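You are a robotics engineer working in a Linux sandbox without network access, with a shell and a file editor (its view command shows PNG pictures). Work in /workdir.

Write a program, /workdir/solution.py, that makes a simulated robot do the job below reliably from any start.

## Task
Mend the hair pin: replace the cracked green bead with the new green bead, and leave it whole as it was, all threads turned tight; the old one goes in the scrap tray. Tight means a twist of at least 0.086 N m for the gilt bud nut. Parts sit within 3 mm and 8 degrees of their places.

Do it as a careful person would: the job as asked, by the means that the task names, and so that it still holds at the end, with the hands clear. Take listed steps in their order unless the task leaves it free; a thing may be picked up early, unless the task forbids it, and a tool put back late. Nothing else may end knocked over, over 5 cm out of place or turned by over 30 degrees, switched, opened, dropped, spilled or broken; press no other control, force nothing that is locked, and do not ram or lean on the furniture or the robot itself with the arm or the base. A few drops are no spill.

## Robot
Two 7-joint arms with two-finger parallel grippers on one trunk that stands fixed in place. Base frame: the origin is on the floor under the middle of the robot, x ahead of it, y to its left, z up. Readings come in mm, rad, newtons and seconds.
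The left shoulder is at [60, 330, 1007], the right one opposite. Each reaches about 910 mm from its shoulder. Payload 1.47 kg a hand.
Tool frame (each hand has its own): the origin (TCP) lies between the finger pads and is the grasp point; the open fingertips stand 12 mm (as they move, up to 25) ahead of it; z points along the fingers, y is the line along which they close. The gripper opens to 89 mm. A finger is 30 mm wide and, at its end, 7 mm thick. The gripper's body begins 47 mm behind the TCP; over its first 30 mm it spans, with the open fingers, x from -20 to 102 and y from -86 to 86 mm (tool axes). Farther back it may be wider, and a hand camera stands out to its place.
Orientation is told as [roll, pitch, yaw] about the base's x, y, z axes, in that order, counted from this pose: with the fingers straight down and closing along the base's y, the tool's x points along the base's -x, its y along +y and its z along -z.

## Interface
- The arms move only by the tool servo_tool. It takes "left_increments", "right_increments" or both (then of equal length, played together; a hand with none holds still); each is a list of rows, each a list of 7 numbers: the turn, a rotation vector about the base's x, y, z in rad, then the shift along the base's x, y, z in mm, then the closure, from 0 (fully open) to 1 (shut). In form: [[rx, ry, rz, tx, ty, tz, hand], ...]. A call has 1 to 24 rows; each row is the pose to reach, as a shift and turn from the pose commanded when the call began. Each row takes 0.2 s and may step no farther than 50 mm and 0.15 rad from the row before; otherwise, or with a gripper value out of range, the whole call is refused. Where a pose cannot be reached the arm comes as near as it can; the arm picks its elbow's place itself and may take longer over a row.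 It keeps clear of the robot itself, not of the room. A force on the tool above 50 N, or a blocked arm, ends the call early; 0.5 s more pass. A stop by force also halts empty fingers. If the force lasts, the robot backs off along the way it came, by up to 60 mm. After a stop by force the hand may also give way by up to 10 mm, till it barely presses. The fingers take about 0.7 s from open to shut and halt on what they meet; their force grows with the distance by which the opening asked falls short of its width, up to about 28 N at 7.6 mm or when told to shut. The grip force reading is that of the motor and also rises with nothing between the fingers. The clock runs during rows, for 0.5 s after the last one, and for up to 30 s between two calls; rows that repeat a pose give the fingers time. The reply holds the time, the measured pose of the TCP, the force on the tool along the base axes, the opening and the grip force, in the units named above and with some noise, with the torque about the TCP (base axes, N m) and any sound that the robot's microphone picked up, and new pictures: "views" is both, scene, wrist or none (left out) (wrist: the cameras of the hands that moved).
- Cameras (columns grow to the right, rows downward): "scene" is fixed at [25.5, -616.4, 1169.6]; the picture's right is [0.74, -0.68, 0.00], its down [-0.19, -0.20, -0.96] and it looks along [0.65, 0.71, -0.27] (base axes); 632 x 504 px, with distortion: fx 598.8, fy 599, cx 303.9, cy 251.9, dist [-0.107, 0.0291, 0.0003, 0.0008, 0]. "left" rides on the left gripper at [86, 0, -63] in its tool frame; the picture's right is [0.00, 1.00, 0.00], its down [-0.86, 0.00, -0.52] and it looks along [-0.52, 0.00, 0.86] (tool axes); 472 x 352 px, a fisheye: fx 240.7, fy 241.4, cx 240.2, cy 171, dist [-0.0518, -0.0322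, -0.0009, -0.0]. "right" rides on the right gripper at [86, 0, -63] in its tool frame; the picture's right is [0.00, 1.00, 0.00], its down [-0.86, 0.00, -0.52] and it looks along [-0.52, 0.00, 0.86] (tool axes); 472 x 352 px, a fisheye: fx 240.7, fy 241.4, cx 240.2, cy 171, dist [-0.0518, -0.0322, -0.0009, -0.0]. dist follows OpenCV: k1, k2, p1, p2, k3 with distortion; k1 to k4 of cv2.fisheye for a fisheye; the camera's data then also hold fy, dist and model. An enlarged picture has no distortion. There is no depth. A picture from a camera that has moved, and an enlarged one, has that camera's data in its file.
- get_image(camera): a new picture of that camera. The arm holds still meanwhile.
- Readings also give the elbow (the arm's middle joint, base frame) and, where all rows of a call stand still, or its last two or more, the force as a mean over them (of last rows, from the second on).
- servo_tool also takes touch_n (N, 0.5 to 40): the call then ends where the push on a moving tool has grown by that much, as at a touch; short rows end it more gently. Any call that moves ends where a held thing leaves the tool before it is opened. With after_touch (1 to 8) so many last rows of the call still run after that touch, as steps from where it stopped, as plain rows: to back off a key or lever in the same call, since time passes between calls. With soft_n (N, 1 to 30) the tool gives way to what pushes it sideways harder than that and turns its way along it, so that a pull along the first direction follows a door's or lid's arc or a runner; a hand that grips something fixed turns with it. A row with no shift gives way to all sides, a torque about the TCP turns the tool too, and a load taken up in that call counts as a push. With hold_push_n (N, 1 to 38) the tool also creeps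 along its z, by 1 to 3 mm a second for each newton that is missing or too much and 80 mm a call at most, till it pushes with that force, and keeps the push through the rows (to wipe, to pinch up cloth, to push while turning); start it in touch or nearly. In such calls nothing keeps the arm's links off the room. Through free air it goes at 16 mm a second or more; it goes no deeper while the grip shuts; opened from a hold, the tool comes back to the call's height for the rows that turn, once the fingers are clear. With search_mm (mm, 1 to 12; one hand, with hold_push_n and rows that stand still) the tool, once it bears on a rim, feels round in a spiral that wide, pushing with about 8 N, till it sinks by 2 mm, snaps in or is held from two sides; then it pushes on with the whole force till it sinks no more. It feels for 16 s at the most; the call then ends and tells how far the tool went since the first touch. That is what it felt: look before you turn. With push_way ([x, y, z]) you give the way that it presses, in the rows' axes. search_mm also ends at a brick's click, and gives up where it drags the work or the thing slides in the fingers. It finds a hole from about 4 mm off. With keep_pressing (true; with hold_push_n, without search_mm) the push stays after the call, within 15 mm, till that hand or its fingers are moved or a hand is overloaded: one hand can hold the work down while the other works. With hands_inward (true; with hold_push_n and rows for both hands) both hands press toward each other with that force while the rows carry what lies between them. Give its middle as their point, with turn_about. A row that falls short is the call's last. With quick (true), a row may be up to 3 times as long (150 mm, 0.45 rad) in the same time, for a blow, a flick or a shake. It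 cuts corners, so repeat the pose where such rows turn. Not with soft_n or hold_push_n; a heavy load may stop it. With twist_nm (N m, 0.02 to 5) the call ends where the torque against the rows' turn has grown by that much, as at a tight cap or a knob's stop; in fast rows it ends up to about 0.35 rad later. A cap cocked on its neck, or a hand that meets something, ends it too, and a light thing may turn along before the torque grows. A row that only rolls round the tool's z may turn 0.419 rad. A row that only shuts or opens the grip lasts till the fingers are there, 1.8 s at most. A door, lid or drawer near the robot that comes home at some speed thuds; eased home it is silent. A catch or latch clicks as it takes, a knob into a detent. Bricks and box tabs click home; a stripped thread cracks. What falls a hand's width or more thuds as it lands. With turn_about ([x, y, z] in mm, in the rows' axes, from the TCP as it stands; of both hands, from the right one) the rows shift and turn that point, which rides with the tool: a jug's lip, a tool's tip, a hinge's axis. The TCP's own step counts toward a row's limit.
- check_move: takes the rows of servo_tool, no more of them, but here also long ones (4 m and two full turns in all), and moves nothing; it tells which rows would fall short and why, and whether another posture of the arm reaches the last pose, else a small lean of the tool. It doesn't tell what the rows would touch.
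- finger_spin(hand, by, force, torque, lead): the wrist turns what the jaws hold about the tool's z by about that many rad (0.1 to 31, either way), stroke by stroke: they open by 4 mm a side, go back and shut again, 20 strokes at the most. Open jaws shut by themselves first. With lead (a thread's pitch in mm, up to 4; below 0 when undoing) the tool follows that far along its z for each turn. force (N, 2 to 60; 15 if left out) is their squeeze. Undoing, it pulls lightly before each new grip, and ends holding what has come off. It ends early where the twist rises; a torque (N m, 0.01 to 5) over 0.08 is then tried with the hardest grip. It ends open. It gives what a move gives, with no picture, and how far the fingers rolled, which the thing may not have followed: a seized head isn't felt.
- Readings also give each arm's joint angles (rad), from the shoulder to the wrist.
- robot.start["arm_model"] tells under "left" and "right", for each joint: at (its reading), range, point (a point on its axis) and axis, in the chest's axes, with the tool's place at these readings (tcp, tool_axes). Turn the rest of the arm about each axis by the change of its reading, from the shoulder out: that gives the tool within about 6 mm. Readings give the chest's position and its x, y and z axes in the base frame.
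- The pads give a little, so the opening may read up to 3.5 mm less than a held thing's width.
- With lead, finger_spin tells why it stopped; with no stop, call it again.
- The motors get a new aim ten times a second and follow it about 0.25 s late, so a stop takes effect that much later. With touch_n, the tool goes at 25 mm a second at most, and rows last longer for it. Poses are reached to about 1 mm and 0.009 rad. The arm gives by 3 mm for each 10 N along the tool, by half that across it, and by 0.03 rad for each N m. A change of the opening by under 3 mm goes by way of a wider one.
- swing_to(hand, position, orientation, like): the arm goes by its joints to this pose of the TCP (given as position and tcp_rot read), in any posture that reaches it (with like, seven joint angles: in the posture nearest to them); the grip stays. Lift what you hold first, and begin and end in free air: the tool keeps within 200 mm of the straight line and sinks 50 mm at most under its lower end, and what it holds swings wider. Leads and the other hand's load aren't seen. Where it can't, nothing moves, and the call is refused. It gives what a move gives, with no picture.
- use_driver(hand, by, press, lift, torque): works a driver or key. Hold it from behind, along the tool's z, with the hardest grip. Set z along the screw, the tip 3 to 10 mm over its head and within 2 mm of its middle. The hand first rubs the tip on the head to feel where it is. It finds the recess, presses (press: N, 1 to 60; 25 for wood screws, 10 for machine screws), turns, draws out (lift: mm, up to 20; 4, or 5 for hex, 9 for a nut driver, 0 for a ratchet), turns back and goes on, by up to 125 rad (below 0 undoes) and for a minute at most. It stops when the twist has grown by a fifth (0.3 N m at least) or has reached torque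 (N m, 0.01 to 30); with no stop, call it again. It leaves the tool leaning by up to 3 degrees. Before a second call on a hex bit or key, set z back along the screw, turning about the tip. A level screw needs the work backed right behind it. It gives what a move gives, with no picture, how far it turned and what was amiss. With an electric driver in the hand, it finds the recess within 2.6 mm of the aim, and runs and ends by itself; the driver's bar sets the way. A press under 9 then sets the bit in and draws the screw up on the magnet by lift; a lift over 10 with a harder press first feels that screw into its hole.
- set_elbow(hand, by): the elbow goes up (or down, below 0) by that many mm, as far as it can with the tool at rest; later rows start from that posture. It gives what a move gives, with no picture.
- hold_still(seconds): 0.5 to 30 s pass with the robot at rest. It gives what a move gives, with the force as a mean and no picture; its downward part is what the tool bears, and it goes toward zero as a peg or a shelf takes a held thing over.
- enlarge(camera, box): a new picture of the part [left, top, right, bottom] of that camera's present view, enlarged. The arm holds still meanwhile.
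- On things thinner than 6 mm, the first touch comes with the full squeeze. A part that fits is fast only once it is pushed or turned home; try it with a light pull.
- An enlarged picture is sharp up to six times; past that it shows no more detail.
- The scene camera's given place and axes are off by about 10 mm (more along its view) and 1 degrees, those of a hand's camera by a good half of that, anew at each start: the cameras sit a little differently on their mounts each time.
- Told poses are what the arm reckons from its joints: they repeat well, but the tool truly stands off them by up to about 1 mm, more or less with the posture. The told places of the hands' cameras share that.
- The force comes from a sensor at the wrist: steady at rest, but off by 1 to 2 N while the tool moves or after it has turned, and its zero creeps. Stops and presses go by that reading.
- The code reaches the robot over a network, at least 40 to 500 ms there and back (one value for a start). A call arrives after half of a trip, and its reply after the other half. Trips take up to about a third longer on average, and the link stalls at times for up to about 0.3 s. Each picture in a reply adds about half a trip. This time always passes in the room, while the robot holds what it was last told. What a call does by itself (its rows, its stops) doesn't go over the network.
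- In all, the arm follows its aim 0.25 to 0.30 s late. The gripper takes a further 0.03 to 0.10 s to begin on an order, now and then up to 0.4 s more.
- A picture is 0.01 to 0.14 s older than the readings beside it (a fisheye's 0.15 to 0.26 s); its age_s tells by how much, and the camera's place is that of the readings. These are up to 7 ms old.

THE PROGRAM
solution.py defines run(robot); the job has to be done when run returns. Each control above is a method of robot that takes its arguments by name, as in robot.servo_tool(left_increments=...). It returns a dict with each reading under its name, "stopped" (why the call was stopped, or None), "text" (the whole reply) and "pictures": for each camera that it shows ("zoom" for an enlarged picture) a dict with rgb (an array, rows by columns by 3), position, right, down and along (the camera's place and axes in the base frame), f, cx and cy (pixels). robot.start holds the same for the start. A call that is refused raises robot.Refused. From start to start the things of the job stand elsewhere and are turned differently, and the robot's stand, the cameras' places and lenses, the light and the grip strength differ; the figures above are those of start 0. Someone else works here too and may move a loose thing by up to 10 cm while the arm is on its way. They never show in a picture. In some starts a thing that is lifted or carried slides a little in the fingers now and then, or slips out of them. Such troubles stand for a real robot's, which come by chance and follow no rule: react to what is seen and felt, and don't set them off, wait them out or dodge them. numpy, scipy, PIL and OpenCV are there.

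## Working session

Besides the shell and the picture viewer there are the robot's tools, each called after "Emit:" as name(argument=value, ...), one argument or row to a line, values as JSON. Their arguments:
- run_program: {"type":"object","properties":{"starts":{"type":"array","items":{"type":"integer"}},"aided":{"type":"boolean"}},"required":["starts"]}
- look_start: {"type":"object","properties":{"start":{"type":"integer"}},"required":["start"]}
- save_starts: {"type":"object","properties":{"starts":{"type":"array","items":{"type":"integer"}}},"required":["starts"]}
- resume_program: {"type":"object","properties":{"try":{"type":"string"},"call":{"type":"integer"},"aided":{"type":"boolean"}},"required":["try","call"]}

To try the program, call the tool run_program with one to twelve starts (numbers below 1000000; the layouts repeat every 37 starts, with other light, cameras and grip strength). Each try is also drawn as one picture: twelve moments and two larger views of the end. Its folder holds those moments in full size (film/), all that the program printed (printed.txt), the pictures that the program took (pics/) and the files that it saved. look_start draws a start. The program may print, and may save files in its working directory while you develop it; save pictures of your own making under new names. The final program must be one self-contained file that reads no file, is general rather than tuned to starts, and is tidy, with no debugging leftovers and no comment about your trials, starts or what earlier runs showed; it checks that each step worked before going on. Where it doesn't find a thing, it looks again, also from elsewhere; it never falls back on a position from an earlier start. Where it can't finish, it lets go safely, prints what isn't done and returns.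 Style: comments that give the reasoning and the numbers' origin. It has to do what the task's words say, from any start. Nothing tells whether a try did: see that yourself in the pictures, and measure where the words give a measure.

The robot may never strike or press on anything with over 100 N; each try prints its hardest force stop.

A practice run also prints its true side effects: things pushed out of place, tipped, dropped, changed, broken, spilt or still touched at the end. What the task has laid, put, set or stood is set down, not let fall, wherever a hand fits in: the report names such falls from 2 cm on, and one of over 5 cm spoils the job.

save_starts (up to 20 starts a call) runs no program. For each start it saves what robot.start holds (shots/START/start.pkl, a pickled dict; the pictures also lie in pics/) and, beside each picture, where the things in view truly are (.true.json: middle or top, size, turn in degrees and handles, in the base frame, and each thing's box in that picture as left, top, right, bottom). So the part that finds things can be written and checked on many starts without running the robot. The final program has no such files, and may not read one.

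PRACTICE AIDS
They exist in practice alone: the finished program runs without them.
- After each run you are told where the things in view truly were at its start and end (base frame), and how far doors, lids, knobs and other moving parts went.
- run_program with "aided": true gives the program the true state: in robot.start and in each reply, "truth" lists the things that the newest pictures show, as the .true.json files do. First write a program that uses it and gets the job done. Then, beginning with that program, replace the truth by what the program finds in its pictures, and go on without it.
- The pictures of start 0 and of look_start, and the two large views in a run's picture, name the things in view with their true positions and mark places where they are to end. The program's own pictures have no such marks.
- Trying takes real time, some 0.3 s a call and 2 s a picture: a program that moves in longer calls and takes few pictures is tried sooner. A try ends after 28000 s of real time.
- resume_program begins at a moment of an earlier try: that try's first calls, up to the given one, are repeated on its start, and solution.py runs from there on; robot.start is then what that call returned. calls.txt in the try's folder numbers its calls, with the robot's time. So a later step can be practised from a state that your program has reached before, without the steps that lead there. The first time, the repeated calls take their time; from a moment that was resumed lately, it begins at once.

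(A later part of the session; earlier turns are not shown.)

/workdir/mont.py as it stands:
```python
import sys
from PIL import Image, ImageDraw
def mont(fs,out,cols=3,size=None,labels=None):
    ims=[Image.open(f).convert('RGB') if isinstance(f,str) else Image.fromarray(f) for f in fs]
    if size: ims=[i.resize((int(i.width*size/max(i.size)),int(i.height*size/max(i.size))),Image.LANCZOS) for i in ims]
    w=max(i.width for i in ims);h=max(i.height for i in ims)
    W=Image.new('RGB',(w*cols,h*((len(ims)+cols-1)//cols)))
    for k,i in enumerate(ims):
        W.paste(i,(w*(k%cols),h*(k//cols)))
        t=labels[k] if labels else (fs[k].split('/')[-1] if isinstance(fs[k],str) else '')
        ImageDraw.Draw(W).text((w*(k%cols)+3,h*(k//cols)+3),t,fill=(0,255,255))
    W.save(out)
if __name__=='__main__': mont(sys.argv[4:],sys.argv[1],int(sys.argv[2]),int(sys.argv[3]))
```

```bash
cd /workdir; for d in runs/007*; do echo == $d; grep -n '!!\|off \[\|^spin\|^nut on\|^ecc\|^ \[' $d/printed.txt | cut -c1-150; done
```

```text
== runs/007_start11
6:ecc [[-0.61568214 -1.36782145]
7: [-0.13201269 -1.49417959]]
8:   !! 22.7 left hand out of reach, approached as far as the arm can: row 4 (row 4: the arm is stretched; short by 2.0 mm and 0.157 rad)
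9:   off [-5.6  2.5  2.6] None
12:spin -3.718 t 88.6 [666.6, 23.0, 894.2] e [-7.8  4.4 -0.8] F [-0.1, -0.1, 0.2] op 53.1 0.1 it turns too hard, or the strokes slip, at about 0.22 N 
13:   !! 90.6 stopped in row 5 (left hand): the held thing left the tool; the commanded pose is now the measured one
14:   off [-0.3  0.6  4.2] stopped in row 5 (left hand): the held thing left the tool; the commanded pose is now the measured one
15:   !! 92.1 left hand out of reach, approached as far as the arm can: row 3 (row 3: the arm is stretched; short by 2.0 mm and 0.122 rad)
16:   off [-8.9  4.2 -6.8] None
23:   !! 113.9 stopped in row 5 (left hand): the held thing left the tool; the commanded pose is now the measured one
24:   off [2.19573931 0.91662759 5.41824931] stopped in row 5 (left hand): the held thing left the tool; the commanded pose is now the measured one
34:   !! 137.1 stopped in row 4 (left hand): the held thing left the tool; the commanded pose is now the measured one
35:   off [3.03850688 0.20092353 1.02370763] stopped in row 4 (left hand): the held thing left the tool; the commanded pose is now the measured one
41:   !! 157.2 stopped in row 6 (left hand): the held thing left the tool; the commanded pose is now the measured one
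42:   off [1.39573931 1.91662759 3.21824931] stopped in row 6 (left hand): the held thing left the tool; the commanded pose is now the measured one
48:   off [ 0.79573931 -1.58337241  7.01824931] None
51:   !! 181.5 stopped in row 6 (left hand): the held thing left the tool; the commanded pose is now the measured one
52:   off [ 2.59573931 -0.98337241  9.91824931] stopped in row 6 (left hand): the held thing left the tool; the commanded pose is now the measured one
58:   off [ 1.99573931 -0.68337241 23.51824931] None
60:   off [-1.5  0.3  3.1] None
62:   !! 204.3 stopped in row 6 (left hand): the held thing left the tool; the commanded pose is now the measured one
63:   off [6.79573931 2.71662759 7.61824931] stopped in row 6 (left hand): the held thing left the tool; the commanded pose is now the measured one
69:   off [ 1.49573931 -0.48337241 34.11824931] None
71:   off [-1.3  0.2  2.9] None
73:   !! 228.0 stopped in row 6 (left hand): the held thing left the tool; the commanded pose is now the measured one
74:   off [6.19573931 1.61662759 3.81824931] stopped in row 6 (left hand): the held thing left the tool; the commanded pose is now the measured one
80:   off [ 1.79573931  0.21662759 31.81824931] None
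83:   !! 251.4 stopped in row 6 (left hand): the held thing left the tool; the commanded pose is now the measured one
86:   !! 255.3 stopped in row 3 (left hand): the held thing left the tool; the commanded pose is now the measured one
87:   off [ 0.77397307 -0.60323814  3.21819984] stopped in row 3 (left hand): the held thing left the tool; the commanded pose is now the measured one
94:   off [ 1.69573931 -0.28337241  8.61824931] None
98:   !! 288.0 heard: thud
101:   !! 289.9 heard: thud
107:   !! 305.9 stopped in row 1 (left hand): the held thing left the tool; the commanded pose is now the measured one
108:   off [3.69573931 2.01662759 6.31824931] None
116:   off [ 6.95086332e+00  1.63322707e+00 -4.49784892e-03] stopped in row 4 (left hand): the force on the tool passed its limit at 67 N (the reading
118:   off [-1.7 -3.4  1.8] stopped in row 2 (left hand): the force on the tool passed its limit at 72 N (the readings are from after the stop); the c
121:   !! 325.2 stopped in row 2 (left hand): the held thing left the tool; the commanded pose is now the measured one
122:   off [2.61970406 2.2418396  0.1325473 ] stopped in row 2 (left hand): the held thing left the tool; the commanded pose is now the measured one
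123:   off [ 1.19573931 -0.58337241  4.31824931] None
131:   off [ 6.24426429e+00 -1.23338184e+00  4.34075191e-03] stopped in row 4 (left hand): the force on the tool passed its limit at 72 N (the reading
133:   off [ 2.4083084  -2.28068666  1.49094886] stopped in row 3 (left hand): the force on the tool changed by as much as was asked; the commanded po
135:   off [ 2.   2.7 -1.4] None
137:   !! 345.3 stopped in row 2 (left hand): the held thing left the tool; the commanded pose is now the measured one
138:   off [  0.59573931   0.21662759 -13.78175069] None
146:   off [ 5.47365451 -0.65630354  0.01233863] stopped in row 4 (left hand): the force on the tool passed its limit at 54 N (the readings are from a
== runs/007_start13
6:ecc [[-1.38048063  0.58674801]
7: [-0.1825954   1.48884483]]
10:spin -15.533 t 88.2 [674.6, 70.0, 898.5] e [ 1.  -0.6  3.5] F [-0.3, 2.0, -1.8] op 32.7 0.0 
11:spin -15.708 t 160.7 [674.5, 70.1, 900.4] e [ 0.9 -0.5  5.4] F [-0.1, 1.6, -2.0] op 32.7 0.0 
12:spin -9.425 t 205.0 [674.7, 69.5, 906.1] e [ 1.1 -1.1 11.1] F [0.0, 1.8, -2.3] op 21.4 27.8 it has come off its thread and is still held
14:   off [2.8 1.2 4.1] None
138:nut on t 549.4 [674.8, 71.2, 903.6] e [-0.1 -0.4  0. ] F [-0.1, -0.1, 0.3] op 0.0 23.0 stopped in row 11 (left hand): the force on the tool change
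139:spin 0.0 t 551.6 [674.9, 71.1, 903.6] e [ 0.  -0.5  0. ] F [0.1, -0.1, 0.0] op 0.0 22.3 the jaws are shut, and hold nothing
== runs/007_start23
6:ecc [[-1.10707442 -1.01211968]
7: [-1.33023074  0.6931711 ]]
10:spin -15.184 t 91.7 [674.8, -80.2, 897.5] e [0.9 0.8 2.5] F [-1.3, 2.3, 1.5] op 32.8 0.0 
11:spin -15.533 t 164.9 [675.3, -79.9, 899.2] e [1.4 1.1 4.2] F [-1.4, 2.4, 1.5] op 32.8 0.1 
12:spin -9.425 t 209.9 [675.2, -80.1, 905.4] e [ 1.3  0.9 10.4] F [-1.4, 2.0, 1.3] op 21.6 27.5 it has come off its thread and is still held
137:nut on t 576.0 [674.2, -79.5, 903.8] e [ 0.6 -0.2  0. ] F [1.1, -0.2, 0.9] op 21.6 28.0 stopped in row 10 (right hand): the force on the tool chan
138:spin 18.85 t 637.6 [674.9, -80.2, 902.9] e [ 1.3 -0.9 -0.9] F [-1.2, 2.1, 1.6] op 33.2 0.1 
141:spin 15.708 t 697.6 [675.0, -79.9, 901.4] e [ 1.4 -0.6 -2.4] F [-1.1, 2.4, 1.4] op 34.0 0.0 
144:spin 7.627 t 740.6 [674.5, -80.1, 901.3] e [ 0.9 -0.8 -2.5] F [0.4, -0.2, -0.4] op 34.0 0.0 the twist at the wrist rose to the torque asked for
== runs/007_start24
6:ecc [[ 1.40020578 -0.5379812 ]
7: [-1.44320765  0.40884189]]
10:spin -15.359 t 88.7 [675.0, -79.9, 897.3] e [-1.4  0.6  2.3] F [1.3, -1.6, 0.1] op 32.8 0.1 
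11:spin -15.882 t 162.3 [674.8, -80.1, 900.0] e [-1.6  0.4  5. ] F [1.5, -1.9, 0.3] op 32.8 0.0 
12:spin -9.425 t 205.7 [674.4, -80.3, 906.0] e [-2.   0.2 11. ] F [1.0, -1.8, 0.1] op 21.6 27.7 it has come off its thread and is still held
14:   off [ 3.  -0.6  5.4] None
136:   off [3.9 1.9 8.5] None
139:nut on t 542.4 [673.9, -79.7, 903.1] e [ 0.2 -0.1 -0. ] F [-0.5, 0.4, 0.7] op 0.0 22.9 stopped in row 11 (right hand): the force on the tool chang
140:spin 0.0 t 544.5 [673.9, -79.6, 903.1] e [ 0.2 -0.  -0. ] F [0.0, 0.3, 0.2] op 0.0 23.1 the jaws are shut, and hold nothing
== runs/007_start27
6:ecc [[-0.33834994 -1.46134162]
7: [ 1.41420236  0.50003169]]
10:spin -15.184 t 86.9 [674.8, -80.1, 897.0] e [0.1 1.4 2. ] F [1.5, -2.2, -0.8] op 32.3 0.0 
11:spin -15.533 t 158.1 [675.1, -80.3, 898.3] e [0.4 1.2 3.3] F [1.5, -2.1, -0.7] op 32.3 0.0 
12:spin -9.425 t 201.0 [674.2, -80.1, 904.4] e [-0.5  1.4  9.4] F [1.6, -2.1, -0.7] op 21.6 27.4 it has come off its thread and is still held
28:   !! 246.7 heard: thud
29:   !! 247.5 stopped in row 1 (right hand): the held thing left the tool; the commanded pose is now the measured one
139:nut on t 535.3 [676.1, -79.5, 903.5] e [-0.3  0.1  0. ] F [-0.4, 0.0, -0.3] op 21.6 28.3 stopped in row 10 (right hand): the force on the tool cha
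140:spin 18.85 t 595.9 [674.5, -80.1, 902.7] e [-1.9 -0.5 -0.8] F [0.9, -1.7, -0.5] op 32.8 0.1 
143:spin 18.85 t 665.0 [675.0, -80.0, 900.5] e [-1.4 -0.4 -3. ] F [1.0, -1.7, -0.5] op 32.8 0.1 
146:spin 4.328 t 698.0 [675.2, -80.0, 900.9] e [-1.2 -0.4 -2.6] F [0.0, -0.2, 0.0] op 32.8 0.1 the twist at the wrist rose to the torque asked for
== runs/007_start4
6:ecc [[ 0.47819343  1.42173522]
7: [ 1.49967283 -0.03132717]]
8:   !! 20.0 left hand out of reach, approached as far as the arm can: row 4 (row 4: the arm is stretched; short by 2.0 mm and 0.157 rad)
9:   off [-5.8  1.7  2.3] None
12:spin -8.395 t 86.0 [666.9, 22.9, 893.7] e [-8.6  1.5 -1.3] F [0.0, -0.1, 0.5] op 52.9 0.0 
13:spin -16.232 t 157.5 [666.8, 23.3, 895.9] e [-8.7  1.9  0.9] F [-0.2, -0.1, 0.3] op 34.7 0.2 
14:spin -5.184 t 214.5 [666.6, 23.0, 895.9] e [-8.9  1.6  0.9] F [-0.4, -0.5, 0.1] op 34.5 0.0 it turns too hard, or the strokes slip, at about 0.23 N
15:   off [  0.2   0.1 -18.2] None
16:   !! 217.7 left hand out of reach, approached as far as the arm can: row 3 (row 3: the arm is stretched; short by 2.0 mm and 0.14 rad)
17:   off [-8.15534094  2.83799475  2.77185273] stopped in row 4 (left hand): the force on the tool passed its limit at 50 N (the readings are from af
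19:   off [ -1.   -0.4 -10.1] None
25:   !! 237.5 stopped in row 5 (left hand): the held thing left the tool; the commanded pose is now the measured one
26:   off [0.19573931 0.91662759 9.91824931] stopped in row 5 (left hand): the held thing left the tool; the commanded pose is now the measured one
34:   !! 257.7 stopped in row 6 (left hand): the held thing left the tool; the commanded pose is now the measured one
35:   off [ 1.99573931 -1.08337241  8.11824931] stopped in row 6 (left hand): the held thing left the tool; the commanded pose is now the measured one
45:   !! 277.7 stopped in row 3 (left hand): the held thing left the tool; the commanded pose is now the measured one
46:   off [2.63535332 0.99638579 2.28102259] stopped in row 3 (left hand): the held thing left the tool; the commanded pose is now the measured one
47:   off [-0.00426069 -3.28337241 -1.48175069] None
51:   off [0.89573931 0.71662759 7.41824931] None
54:   !! 296.1 stopped in row 6 (left hand): the held thing left the tool; the commanded pose is now the measured one
55:   off [ 2.99573931  1.91662759 11.71824931] stopped in row 6 (left hand): the held thing left the tool; the commanded pose is now the measured one
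58:   !! 297.2 stopped in row 1 (left hand): the held thing left the tool; the commanded pose is now the measured one
62:   off [ 1.89573931 -0.78337241 24.01824931] None
64:   off [-1.5  0.7  3.1] None
68:   off [-3.18123602  1.94247219  1.69623179] stopped in row 3 (left hand): the force on the tool passed its limit at 58 N (the readings are from af
69:   off [  4.90777308   7.17843682 -12.6895092 ] stopped in row 4 (left hand): the force on the tool passed its limit at 57 N (the readings are from
71:   off [-1.9574689   2.95091273 -3.78799401] stopped in row 4 (left hand): the force on the tool passed its limit at 74 N (the readings are from af
73:   off [ 3.59573931 -1.18337241  4.41824931] None
75:   off [ 1.59573931 -0.58337241 34.51824931] None
77:   off [-1.5  0.7  2.8] None
79:   off [  2.09573931  -0.08337241 -13.38175069] None
82:   !! 336.0 stopped in row 3 (left hand): the held thing left the tool; the commanded pose is now the measured one
83:   off [ 7.60773483  1.49905428 24.94509202] stopped in row 3 (left hand): the held thing left the tool; the commanded pose is now the measured one
84:   off [ 0.19573931 -1.58337241 -4.48175069] None
88:   off [ 0.99573931  1.81662759 32.81824931] None
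91:   !! 356.4 stopped in row 8 (left hand): the held thing left the tool; the commanded pose is now the measured one
94:   !! 358.2 stopped in row 4 (left hand): the held thing left the tool; the commanded pose is now the measured one
95:   off [-4.00039289 -0.18143365  1.21514369] stopped in row 4 (left hand): the held thing left the tool; the commanded pose is now the measured one
96:   off [ 1.39573931  2.91662759 -0.38175069] None
103:   off [ 1.39573931  0.21662759 11.51824931] None
111:   !! 393.8 heard: thud
113:   !! 399.3 stopped in row 2 (left hand): the held thing left the tool; the commanded pose is now the measured one
116:   !! 403.4 stopped in row 2 (left hand): the held thing left the tool; the commanded pose is now the measured one
117:   off [5.99573931 4.91662759 5.61824931] stopped in row 2 (left hand): the held thing left the tool; the commanded pose is now the measured one
118:   !! 404.2 stopped in row 1 (left hand): the held thing left the tool; the commanded pose is now the measured one
119:   off [ 3.09573931  3.11662759 10.31824931] None
128:   off [-0.9231358   3.36624037 -0.01934636] stopped in row 3 (left hand): the force on the tool passed its limit at 54 N (the readings are from a
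130:   off [-2.9 -2.1  2. ] None
132:   !! 424.6 stopped in row 2 (left hand): the held thing left the tool; the commanded pose is now the measured one
133:   off [5.09573931 3.31662759 9.11824931] stopped in row 2 (left hand): the held thing left the tool; the commanded pose is now the measured one
134:   !! 425.4 stopped in row 1 (left hand): the held thing left the tool; the commanded pose is now the measured one
135:   off [2.19573931 2.31662759 7.81824931] None
143:   off [ 4.05699757e+00 -6.46133019e-01  3.40030362e-03] stopped in row 4 (left hand): the force on the tool passed its limit at 69 N (the reading
145:   off [ 3.21851808 -0.81730348 -0.13334718] stopped in row 3 (left hand): the force on the tool passed its limit at 62 N (the readings are from a
148:   !! 445.4 stopped in row 2 (left hand): the held thing left the tool; the commanded pose is now the measured one
149:   off [1.49573931 0.51662759 2.61824931] None
157:   off [ 7.21952178e+00 -1.96951588e-01  2.13911647e-03] stopped in row 4 (left hand): the force on the tool passed its limit at 57 N (the reading
== runs/007_start7
6:ecc [[ 1.44759269 -0.3930336 ]
7: [ 0.97843265  1.13695626]]
8:   !! 17.1 left hand out of reach, approached as far as the arm can: row 4 (row 4: the arm is stretched; short by 2.0 mm and 0.157 rad)
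9:   off [-5.9  2.4  3. ] None
12:spin -5.079 t 85.1 [663.7, 24.6, 895.7] e [-12.7   5.    0.7] F [0.0, -0.2, -0.1] op 52.8 0.0 
13:spin -3.159 t 122.9 [658.4, 27.5, 913.2] e [-18.    7.9  18.2] F [-2.2, -2.1, 2.4] op 0.0 22.8 the grip shut on nothing
14:   !! 126.4 left hand out of reach, approached as far as the arm can: row 5 (row 5: the arm is stretched; short by 3.0 mm and 0.157 rad)
15:   off [-14.5   6.    6.1] None
22:   !! 144.9 stopped in row 5 (left hand): the held thing left the tool; the commanded pose is now the measured one
23:   off [ 3.69573931  0.21662759 11.01824931] stopped in row 5 (left hand): the held thing left the tool; the commanded pose is now the measured one
26:   !! 146.3 left hand out of reach, approached as far as the arm can: row 3 (row 3: joint 5, 7 at its end (1 is at the shoulder); short by 23.0 mm 
27:   off [ 41.69573931 -36.78337241   5.91824931] None
28:   !! 147.8 left hand out of reach, approached as far as the arm can: row 4 (row 4: joint 5, 7 at its end (1 is at the shoulder); short by 13.0 mm 
< truncated lines 162-52976 >
...None
52872:   !! 29005.0 left hand out of reach, approached as far as the arm can: row 2 (row 2: joint 5, 7 at its end (1 is at the shoulder); short by 3.0
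52873:   off [  5.92180448 -22.48752931  26.48868698] None
52874:   !! 29006.0 left hand out of reach, approached as far as the arm can: row 2 (row 2: joint 5, 7 at its end (1 is at the shoulder); short by 3.0
52875:   off [  5.92180448 -22.48752931  26.48868698] None
52876:   !! 29007.0 left hand out of reach, approached as far as the arm can: row 2 (row 2: joint 5, 7 at its end (1 is at the shoulder); short by 3.0
52877:   off [  6.72180448 -23.58752931  26.18868698] None
52878:   !! 29008.2 left hand out of reach, approached as far as the arm can: row 3 (row 3: joint 5, 7 at its end (1 is at the shoulder); short by 4.0
52879:   off [  6.52180448 -23.31252931  26.26368698] None
52880:   !! 29009.5 left hand out of reach, approached as far as the arm can: row 3 (row 3: joint 5, 7 at its end (1 is at the shoulder); short by 4.0
52881:   off [  6.52180448 -23.31252931  26.26368698] None
52882:   !! 29010.7 left hand out of reach, approached as far as the arm can: row 3 (row 3: joint 5, 7 at its end (1 is at the shoulder); short by 4.0
52883:   off [  6.42180448 -23.31252931  25.26368698] None
52884:   !! 29011.9 left hand out of reach, approached as far as the arm can: row 3 (row 3: joint 5, 7 at its end (1 is at the shoulder); short by 4.0
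52885:   off [  6.44680448 -23.31252931  25.61368698] None
52886:   !! 29013.1 left hand out of reach, approached as far as the arm can: row 3 (row 3: joint 5, 7 at its end (1 is at the shoulder); short by 4.0
52887:   off [  6.44680448 -23.31252931  25.58868698] None
52888:   !! 29014.3 left hand out of reach, approached as far as the arm can: row 3 (row 3: joint 5, 7 at its end (1 is at the shoulder); short by 4.0
52889:   off [  6.14680448 -22.31252931  25.88868698] None
52890:   !! 29015.3 left hand out of reach, approached as far as the arm can: row 2 (row 2: joint 5, 7 at its end (1 is at the shoulder); short by 3.0
52891:   off [  6.32250785 -23.29035284  26.54638656] None
52892:   !! 29016.3 left hand out of reach, approached as far as the arm can: row 2 (row 2: joint 5, 7 at its end (1 is at the shoulder); short by 3.0
52893:   off [  6.3450885  -23.29035284  26.5689672 ] None
52894:   !! 29017.3 left hand out of reach, approached as far as the arm can: row 2 (row 2: joint 5, 7 at its end (1 is at the shoulder); short by 3.0
52895:   off [  6.3450885  -23.29035284  26.5689672 ] None
52896:   !! 29018.3 left hand out of reach, approached as far as the arm can: row 2 (row 2: joint 5, 7 at its end (1 is at the shoulder); short by 3.0
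52897:   off [  6.3450885  -23.29035284  26.5689672 ] None
52898:   !! 29019.4 left hand out of reach, approached as far as the arm can: row 2 (row 2: joint 5, 7 at its end (1 is at the shoulder); short by 3.0
52899:   off [  6.3450885  -23.29035284  26.5689672 ] None
52900:   !! 29020.4 left hand out of reach, approached as far as the arm can: row 2 (row 2: joint 5, 7 at its end (1 is at the shoulder); short by 3.0
52901:   off [  6.3450885  -23.29035284  26.5689672 ] None
52902:   !! 29021.4 left hand out of reach, approached as far as the arm can: row 2 (row 2: joint 5, 7 at its end (1 is at the shoulder); short by 3.0
52903:   off [  6.3450885  -23.29035284  26.5689672 ] None
52904:   !! 29022.4 left hand out of reach, approached as far as the arm can: row 2 (row 2: joint 5, 7 at its end (1 is at the shoulder); short by 3.0
52905:   off [  6.3450885  -23.29035284  26.5689672 ] None
52906:   !! 29023.4 left hand out of reach, approached as far as the arm can: row 2 (row 2: joint 5, 7 at its end (1 is at the shoulder); short by 3.0
52907:   off [  6.2450885  -23.29035284  27.5689672 ] None
52908:   !! 29024.6 left hand out of reach, approached as far as the arm can: row 3 (row 3: joint 5, 7 at its end (1 is at the shoulder); short by 4.0
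52909:   off [  6.07180448 -22.56252931  26.38868698] None
52910:   !! 29025.8 left hand out of reach, approached as far as the arm can: row 3 (row 3: joint 5, 7 at its end (1 is at the shoulder); short by 4.0
52911:   off [  6.17180448 -22.66252931  25.41368698] None
52912:   !! 29026.8 left hand out of reach, approached as far as the arm can: row 2 (row 2: joint 5, 7 at its end (1 is at the shoulder); short by 3.0
52913:   off [  6.2450885  -23.36777219  26.49154785] None
52914:   !! 29027.8 left hand out of reach, approached as far as the arm can: row 2 (row 2: joint 5, 7 at its end (1 is at the shoulder); short by 3.0
52915:   off [  6.26766914 -23.36777219  26.49154785] None
52916:   !! 29028.8 left hand out of reach, approached as far as the arm can: row 2 (row 2: joint 5, 7 at its end (1 is at the shoulder); short by 3.0
52917:   off [  6.26766914 -23.36777219  26.49154785] None
52918:   !! 29029.9 left hand out of reach, approached as far as the arm can: row 2 (row 2: joint 5, 7 at its end (1 is at the shoulder); short by 3.0
52919:   off [  6.26766914 -23.36777219  26.49154785] None
52920:   !! 29030.9 left hand out of reach, approached as far as the arm can: row 2 (row 2: joint 5, 7 at its end (1 is at the shoulder); short by 3.0
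52921:   off [  6.16766914 -23.56777219  27.49154785] None
52922:   !! 29032.1 left hand out of reach, approached as far as the arm can: row 3 (row 3: joint 5, 7 at its end (1 is at the shoulder); short by 4.0
52923:   off [  6.09680448 -22.78752931  26.41368698] None
52924:   !! 29033.3 left hand out of reach, approached as far as the arm can: row 3 (row 3: joint 5, 7 at its end (1 is at the shoulder); short by 4.0
52925:   off [  6.07180448 -22.68752931  25.41368698] None
52926:   !! 29034.3 left hand out of reach, approached as far as the arm can: row 2 (row 2: joint 5, 7 at its end (1 is at the shoulder); short by 3.0
52927:   off [  6.26766914 -23.44519155  26.59154785] None
52928:   !! 29035.4 left hand out of reach, approached as far as the arm can: row 2 (row 2: joint 5, 7 at its end (1 is at the shoulder); short by 3.0
52929:   off [  6.26766914 -23.44519155  26.5689672 ] None
52930:   !! 29036.4 left hand out of reach, approached as far as the arm can: row 2 (row 2: joint 5, 7 at its end (1 is at the shoulder); short by 3.0
52931:   off [  6.26766914 -23.44519155  26.5689672 ] None
52932:   !! 29037.4 left hand out of reach, approached as far as the arm can: row 2 (row 2: joint 5, 7 at its end (1 is at the shoulder); short by 3.0
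52933:   off [  6.06766914 -23.54519155  27.5689672 ] None
52934:   !! 29038.4 left hand out of reach, approached as far as the arm can: row 2 (row 2: joint 5, 7 at its end (1 is at the shoulder); short by 3.0
52935:   off [  6.52180448 -23.58752931  26.28868698] None
52936:   !! 29039.6 left hand out of reach, approached as far as the arm can: row 3 (row 3: joint 5, 7 at its end (1 is at the shoulder); short by 4.0
52937:   off [  6.37180448 -23.28752931  26.43868698] None
52938:   !! 29040.8 left hand out of reach, approached as far as the arm can: row 3 (row 3: joint 5, 7 at its end (1 is at the shoulder); short by 4.0
52939:   off [  6.57180448 -23.51252931  25.51368698] None
52940:   !! 29042.1 left hand out of reach, approached as far as the arm can: row 3 (row 3: joint 5, 7 at its end (1 is at the shoulder); short by 4.0
52941:   off [  6.52180448 -23.46252931  25.83868698] None
52942:   !! 29043.1 left hand out of reach, approached as far as the arm can: row 2 (row 2: joint 5, 7 at its end (1 is at the shoulder); short by 3.0
52943:   off [  6.52180448 -23.46252931  25.81368698] None
52944:   !! 29044.3 left hand out of reach, approached as far as the arm can: row 2 (row 2: joint 5, 7 at its end (1 is at the shoulder); short by 3.0
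52945:   off [  6.52180448 -23.46252931  25.81368698] None
52946:   !! 29045.3 left hand out of reach, approached as far as the arm can: row 2 (row 2: joint 5, 7 at its end (1 is at the shoulder); short by 3.0
52947:   off [  6.52180448 -23.46252931  25.81368698] None
52948:   !! 29046.3 left hand out of reach, approached as far as the arm can: row 2 (row 2: joint 5, 7 at its end (1 is at the shoulder); short by 3.0
52949:   off [  6.52180448 -23.46252931  25.81368698] None
52950:   !! 29047.3 left hand out of reach, approached as far as the arm can: row 2 (row 2: joint 5, 7 at its end (1 is at the shoulder); short by 3.0
52951:   off [  6.52180448 -23.46252931  25.81368698] None
52952:   !! 29048.3 left hand out of reach, approached as far as the arm can: row 2 (row 2: joint 5, 7 at its end (1 is at the shoulder); short by 3.0
52953:   off [  5.82180448 -22.56252931  26.01368698] None
52954:   !! 29049.3 left hand out of reach, approached as far as the arm can: row 2 (row 2: joint 5, 7 at its end (1 is at the shoulder); short by 3.0
52955:   off [  6.09680448 -22.88752931  25.96368698] None
== runs/007_start9
6:ecc [[1.49243616 0.15044704]
7: [1.49573248 0.11306784]]
8:   !! 19.4 left hand out of reach, approached as far as the arm can: row 4 (row 4: the arm is stretched; short by 3.0 mm and 0.157 rad)
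9:   off [-6.8  2.2  1.2] None
12:spin -3.508 t 84.4 [666.3, 23.6, 892.3] e [-10.2   3.4  -2.7] F [0.0, -0.2, -0.1] op 52.8 0.0 
13:spin -8.744 t 157.6 [667.5, 22.9, 895.5] e [-9.   2.7  0.5] F [-1.2, -0.5, 0.7] op 33.2 0.1 
14:spin -8.151 t 228.1 [665.9, 22.8, 895.9] e [-10.6   2.6   0.9] F [-2.0, -1.0, 1.1] op 34.4 0.0 
15:spin -9.233 t 304.3 [665.7, 23.7, 897.9] e [-10.8   3.5   2.9] F [-0.6, -0.6, 0.7] op 34.8 0.1 
16:spin -2.688 t 343.1 [664.0, 23.4, 903.7] e [-12.5   3.2   8.7] F [-1.2, -0.8, 1.2] op 35.2 0.1 it turns too hard, or the strokes slip, at about 0.2
17:   !! 344.8 stopped in row 5 (left hand): the held thing left the tool; the commanded pose is now the measured one
18:   !! 346.1 left hand out of reach, approached as far as the arm can: row 2 (row 2: the arm is stretched; short by 3.0 mm and 0.07 rad)
19:   off [-12.    5.4  -4.5] None
26:   !! 365.9 stopped in row 5 (left hand): the held thing left the tool; the commanded pose is now the measured one
27:   off [ 0.99573931 -0.98337241  7.51824931] stopped in row 5 (left hand): the held thing left the tool; the commanded pose is now the measured one
30:   !! 367.0 stopped in row 1 (left hand): the held thing left the tool; the commanded pose is now the measured one
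36:   !! 383.8 stopped in row 6 (left hand): the held thing left the tool; the commanded pose is now the measured one
37:   off [ 1.79573931 -0.28337241 14.81824931] stopped in row 6 (left hand): the held thing left the tool; the commanded pose is now the measured one
45:   off [ 0.69573931 -2.48337241  8.41824931] None
48:   !! 403.0 stopped in row 2 (left hand): the held thing left the tool; the commanded pose is now the measured one
49:   off [ 0.72164536 -0.13507696 -5.13081858] stopped in row 2 (left hand): the held thing left the tool; the commanded pose is now the measured one
50:   off [-0.40426069 -2.98337241 -0.48175069] None
54:   off [0.69573931 0.01662759 6.71824931] None
59:   !! 421.1 stopped in row 4 (left hand): the held thing left the tool; the commanded pose is now the measured one
60:   off [ 2.71507957 -0.49871215  7.58715428] stopped in row 4 (left hand): the held thing left the tool; the commanded pose is now the measured one
61:   off [-0.20426069  0.21662759 -3.38175069] None
65:   off [ 1.39573931 -0.88337241 23.41824931] None
67:   off [-1.2  0.7  3. ] None
69:   off [  2.39573931  -1.28337241 -11.88175069] None
72:   !! 438.6 stopped in row 1 (left hand): the held thing left the tool; the commanded pose is now the measured one
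73:   off [ 0.42078634 -0.55628915 12.87306527] stopped in row 1 (left hand): the held thing left the tool; the commanded pose is now the measured one
77:   off [ 1.49573931  0.61662759 33.81824931] None
79:   off [-2.  -0.5  2.9] None
83:   off [ 1.26844295  0.40833229 10.14629861] stopped in row 3 (left hand): the force on the tool passed its limit at 55 N (the readings are from af
84:   off [ 3.89573931 10.71662759 -8.08175069] None
85:   !! 465.4 left hand out of reach, approached as far as the arm can: row 7 (row 7: joint 7 at its end (1 is at the shoulder); short by 3.0 mm and 
86:   off [0.59573931 5.41662759 4.11824931] None
88:   !! 467.6 left hand out of reach, approached as far as the arm can: row 1 (row 1: joint 7 at its end (1 is at the shoulder); short by 30.0 mm and
89:   off [  0.09573931   4.11662759 -29.58175069] None
91:   !! 468.8 left hand out of reach, approached as far as the arm can: row 2 (row 2: joint 7 at its end (1 is at the shoulder); short by 11.0 mm and
92:   off [  -0.50426069    3.31662759 -113.58175069] None
96:   !! 479.4 stopped in row 8 (left hand): the held thing left the tool; the commanded pose is now the measured one
99:   !! 482.1 stopped in row 4 (left hand): the held thing left the tool; the commanded pose is now the measured one
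100:   off [1.79573931 3.81662759 1.41824931] None
107:   off [ 0.69573931 -0.88337241 13.11824931] None
113:   off [ 1.94677254 -2.31332433 -0.00997882] None
116:   !! 520.4 heard: thud, thud, thud
117:   off [ 3.58425483e+00  2.60263744e+00 -9.23296060e-04] stopped in row 4 (left hand): the force on the tool passed its limit at 56 N (the reading
119:   off [ 3.55100005 -1.26288715 -0.09557799] stopped in row 3 (left hand): the force on the tool passed its limit at 79 N (the readings are from a
122:   !! 529.2 stopped in row 2 (left hand): the held thing left the tool; the commanded pose is now the measured one
123:   off [-0.60426069 -0.18337241 -5.88175069] None
124:   off [ 1.19573931 -0.08337241  9.31824931] None
132:   off [ 4.12689175e+00 -3.76657781e+00  1.21919599e-03] stopped in row 4 (left hand): the force on the tool passed its limit at 50 N (the reading
134:   off [ 6.36190827 -2.21683491 -0.324226  ] stopped in row 3 (left hand): the force on the tool passed its limit at 80 N (the readings are from a
135:   off [-2.2  0.2  2.2] stopped in row 2 (left hand): the force on the tool changed by as much as was asked; the commanded pose now lies on the ro
138:   !! 548.4 stopped in row 2 (left hand): the held thing left the tool; the commanded pose is now the measured one
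139:   off [2.79573931 3.01662759 2.91824931] stopped in row 2 (left hand): the held thing left the tool; the commanded pose is now the measured one
140:   off [1.19573931 0.41662759 6.61824931] None
148:   off [ 3.03151568e+00 -6.50052181e-01  1.05313878e-03] stopped in row 4 (left hand): the force on the tool passed its limit at 61 N (the reading
152:   !! 567.1 stopped in row 1 (left hand): the held thing left the tool; the commanded pose is now the measured one
153:   off [-2.43800186  3.05143215 -0.19988253] stopped in row 1 (left hand): the held thing left the tool; the commanded pose is now the measured on
161:   off [ 3.98453870e+00  3.56186937e-01 -8.07595332e-04] stopped in row 4 (left hand): the force on the tool passed its limit at 62 N (the reading
```

```bash
cd /workdir; ls -la --time-style=full-iso runs/007_*/film.png runs/007_*/log.pkl | awk '{print $7,$9}'; for s in 4 13; do sed -n 2,11p runs/007_start$s/printed.txt | cut -c1-130; done; for s in 27 23; do echo == $s; grep -A1 '^lifted\|^over\|^put\|!!' runs/007_start$s/printed.txt | grep -v '^--\|^lifted\|^over' | cut -c1-100 | head -$((s==27?34:0)); done; python3 - <<'E'
import pickle,sys
from mont import mont
L=pickle.load(open('runs/007_start27/log.pkl','rb'))
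Z=[(t,r['pictures']['zoom']['rgb']) for t,r in L if t.split()[0] in ('gripped',)]+[(t,r['pictures']['zoom']['rgb']) for t,r in L if t.split()[0] in ('held',)]+[(t,r['pictures']['zoom']['rgb']) for t,r in L if t.split()[0] in ('over',)]
mont([z[1] for z in Z],'/workdir/pics/a.png',7,220,[z[0] for z in Z])
E
```

```text
00:00:00.000000000 runs/007_start11/film.png
22:03:47.098078587 runs/007_start11/log.pkl
00:00:00.000000000 runs/007_start13/film.png
22:05:31.090082388 runs/007_start13/log.pkl
00:00:00.000000000 runs/007_start23/film.png
22:09:39.942091483 runs/007_start23/log.pkl
00:00:00.000000000 runs/007_start24/film.png
22:05:21.958082054 runs/007_start24/log.pkl
00:00:00.000000000 runs/007_start27/film.png
22:09:09.678090377 runs/007_start27/log.pkl
00:00:00.000000000 runs/007_start4/film.png
22:05:55.790083291 runs/007_start4/log.pkl
00:00:00.000000000 runs/007_start7/film.png
00:00:00.000000000 runs/007_start9/film.png
22:09:00.830090054 runs/007_start9/log.pkl
[0.976, 0.059, -0.527, 2.192, -1.08, 0.065, 1.164]
[1.339, -0.197, -1.192, 2.316, -2.541, -0.059, 2.276]
[1.274, 0.407, -0.543, 1.897, -1.047, 0.201, 1.471]
[1.269, 0.096, -0.803, 2.218, -1.751, 0.047, 1.88]
ecc [[ 0.47819343  1.42173522]
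 [ 1.49967283 -0.03132717]]
   !! 20.0 left hand out of reach, approached as far as the arm can: row 4 (row 4: the arm is stretched; short by 2.0 mm and 0.157
   off [-5.8  1.7  2.3] None
[0.703, 1.189, -1.21, 0.534, -1.986, -1.201, 2.981]
at nut t 23.5 [675.0, 22.2, 895.1] e [-0.5  0.8  0.1] F [-0.2, -0.2, 0.3] op 40.0 0.0 
[0.136, -0.012, 0.206, 2.281, -1.101, -0.005, 1.101]
[-0.716, -0.112, 0.56, 2.609, -1.159, -0.463, 0.819]
[-1.354, -0.522, 2.058, 2.152, -0.049, -0.045, 0.654]
[-1.052, -0.216, 1.525, 2.564, -0.171, -0.281, 0.407]
ecc [[-1.38048063  0.58674801]
 [-0.1825954   1.48884483]]
[-2.442, -0.824, 2.585, 1.026, 0.405, 1.386, -0.124]
at nut t 23.2 [673.9, 71.1, 895.4] e [0.3 0.5 0.4] F [-0.1, -0.1, 0.4] op 39.9 0.0 
spin -15.533 t 88.2 [674.6, 70.0, 898.5] e [ 1.  -0.6  3.5] F [-0.3, 2.0, -1.8] op 32.7 0.0 
spin -15.708 t 160.7 [674.5, 70.1, 900.4] e [ 0.9 -0.5  5.4] F [-0.1, 1.6, -2.0] op 32.7 0.0 
== 27
([675.0, -80.0, 900.0], -89.0, 0) [675.2 -80.3 900.2]
put t 231.8 [570.9, -193.7, 749.0] e [ 0.2 -0.3 -0. ] F [-0.4, 0.1, 0.4] op 15.5 27.6 stopped in row
([580.0, -190.0, 726.0], -89.0, 0) [ 580. -190.]
([675.0, -80.0, 895.0], -90.0, 0) [675.7 -79.7 895.7]
   !! 246.7 heard: thud
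   !! 247.5 stopped in row 1 (right hand): the held thing left the tool; the commanded pose is now t
put t 247.5 [640.5, -263.7, 764.6] e [-0.3 -0.2 -0. ] F [-0.1, -0.2, 0.0] op 0.0 22.9 stopped in row
([650.0, -256.0, 725.0], -72.0, 0) [ 650. -260.]
([675.0, -80.0, 900.0], -90.0, 0) [674.7 -80.  900.3]
put t 266.6 [571.4, -264.0, 749.4] e [ 0.7 -0.6 -0. ] F [-0.1, 0.4, 0.2] op 16.8 27.6 stopped in row
([580.0, -261.0, 726.0], -90.0, 0) [ 580. -260.]
([675.0, -80.0, 895.0], -90.0, 0) [675.8 -80.1 895.6]
put t 285.8 [640.8, -333.8, 753.0] e [ 0.1 -0.4 -0. ] F [0.0, 0.1, 0.4] op 14.0 27.9 stopped in row 
([650.0, -330.0, 725.0], -90.0, 0) [ 650. -330.]
([674.0, -80.0, 901.0], -90.0, 0) [675.  -79.8 901.6]
put t 306.4 [570.8, -333.1, 749.9] e [ 0.1  0.3 -0. ] F [-0.2, 0.0, 0.4] op 20.9 28.6 stopped in row
([580.0, -330.0, 728.0], -90.0, 0) [ 580. -330.]
([674.0, -80.0, 898.0], -90.0, 1) [675.  -80.1 898.2]
put t 326.7 [640.9, 126.9, 749.5] e [ 0.2  0.3 -0. ] F [0.3, 0.2, 0.5] op 18.1 27.8 stopped in row 1
([650.0, 130.0, 725.0], -90.0, 0) [650. 130.]
([675.0, -80.0, 902.0], -90.0, 0) [674.9 -80.1 901.9]
put t 349.4 [584.3, -87.9, 755.4] e [ 0.5 -0.4 -0. ] F [0.3, -0.1, 0.3] op 25.6 27.5 stopped in row 
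([594.0, -84.0, 734.0], -90.0, 0) [593. -84.]
([675.0, -80.0, 891.0], -122.0, 0) [675.1 -80.6 892. ]
([675.0, -80.0, 887.0], -89.0, 0) [674.9 -79.7 886. ]
([675.0, -80.0, 890.0], -90.0, 0) [675.4 -79.5 890. ]
([675.0, -80.0, 887.0], -90.0, 0) [675.9 -80.2 887.2]
([676.0, -80.0, 888.0], -90.0, 0) [675.1 -80.  888.5]
([675.0, -80.0, 887.0], -72.0, 0) [675.2 -79.8 887.6]
([676.0, -80.0, 888.0], -89.0, 0) [675.7 -80.2 888.8]
== 23
```

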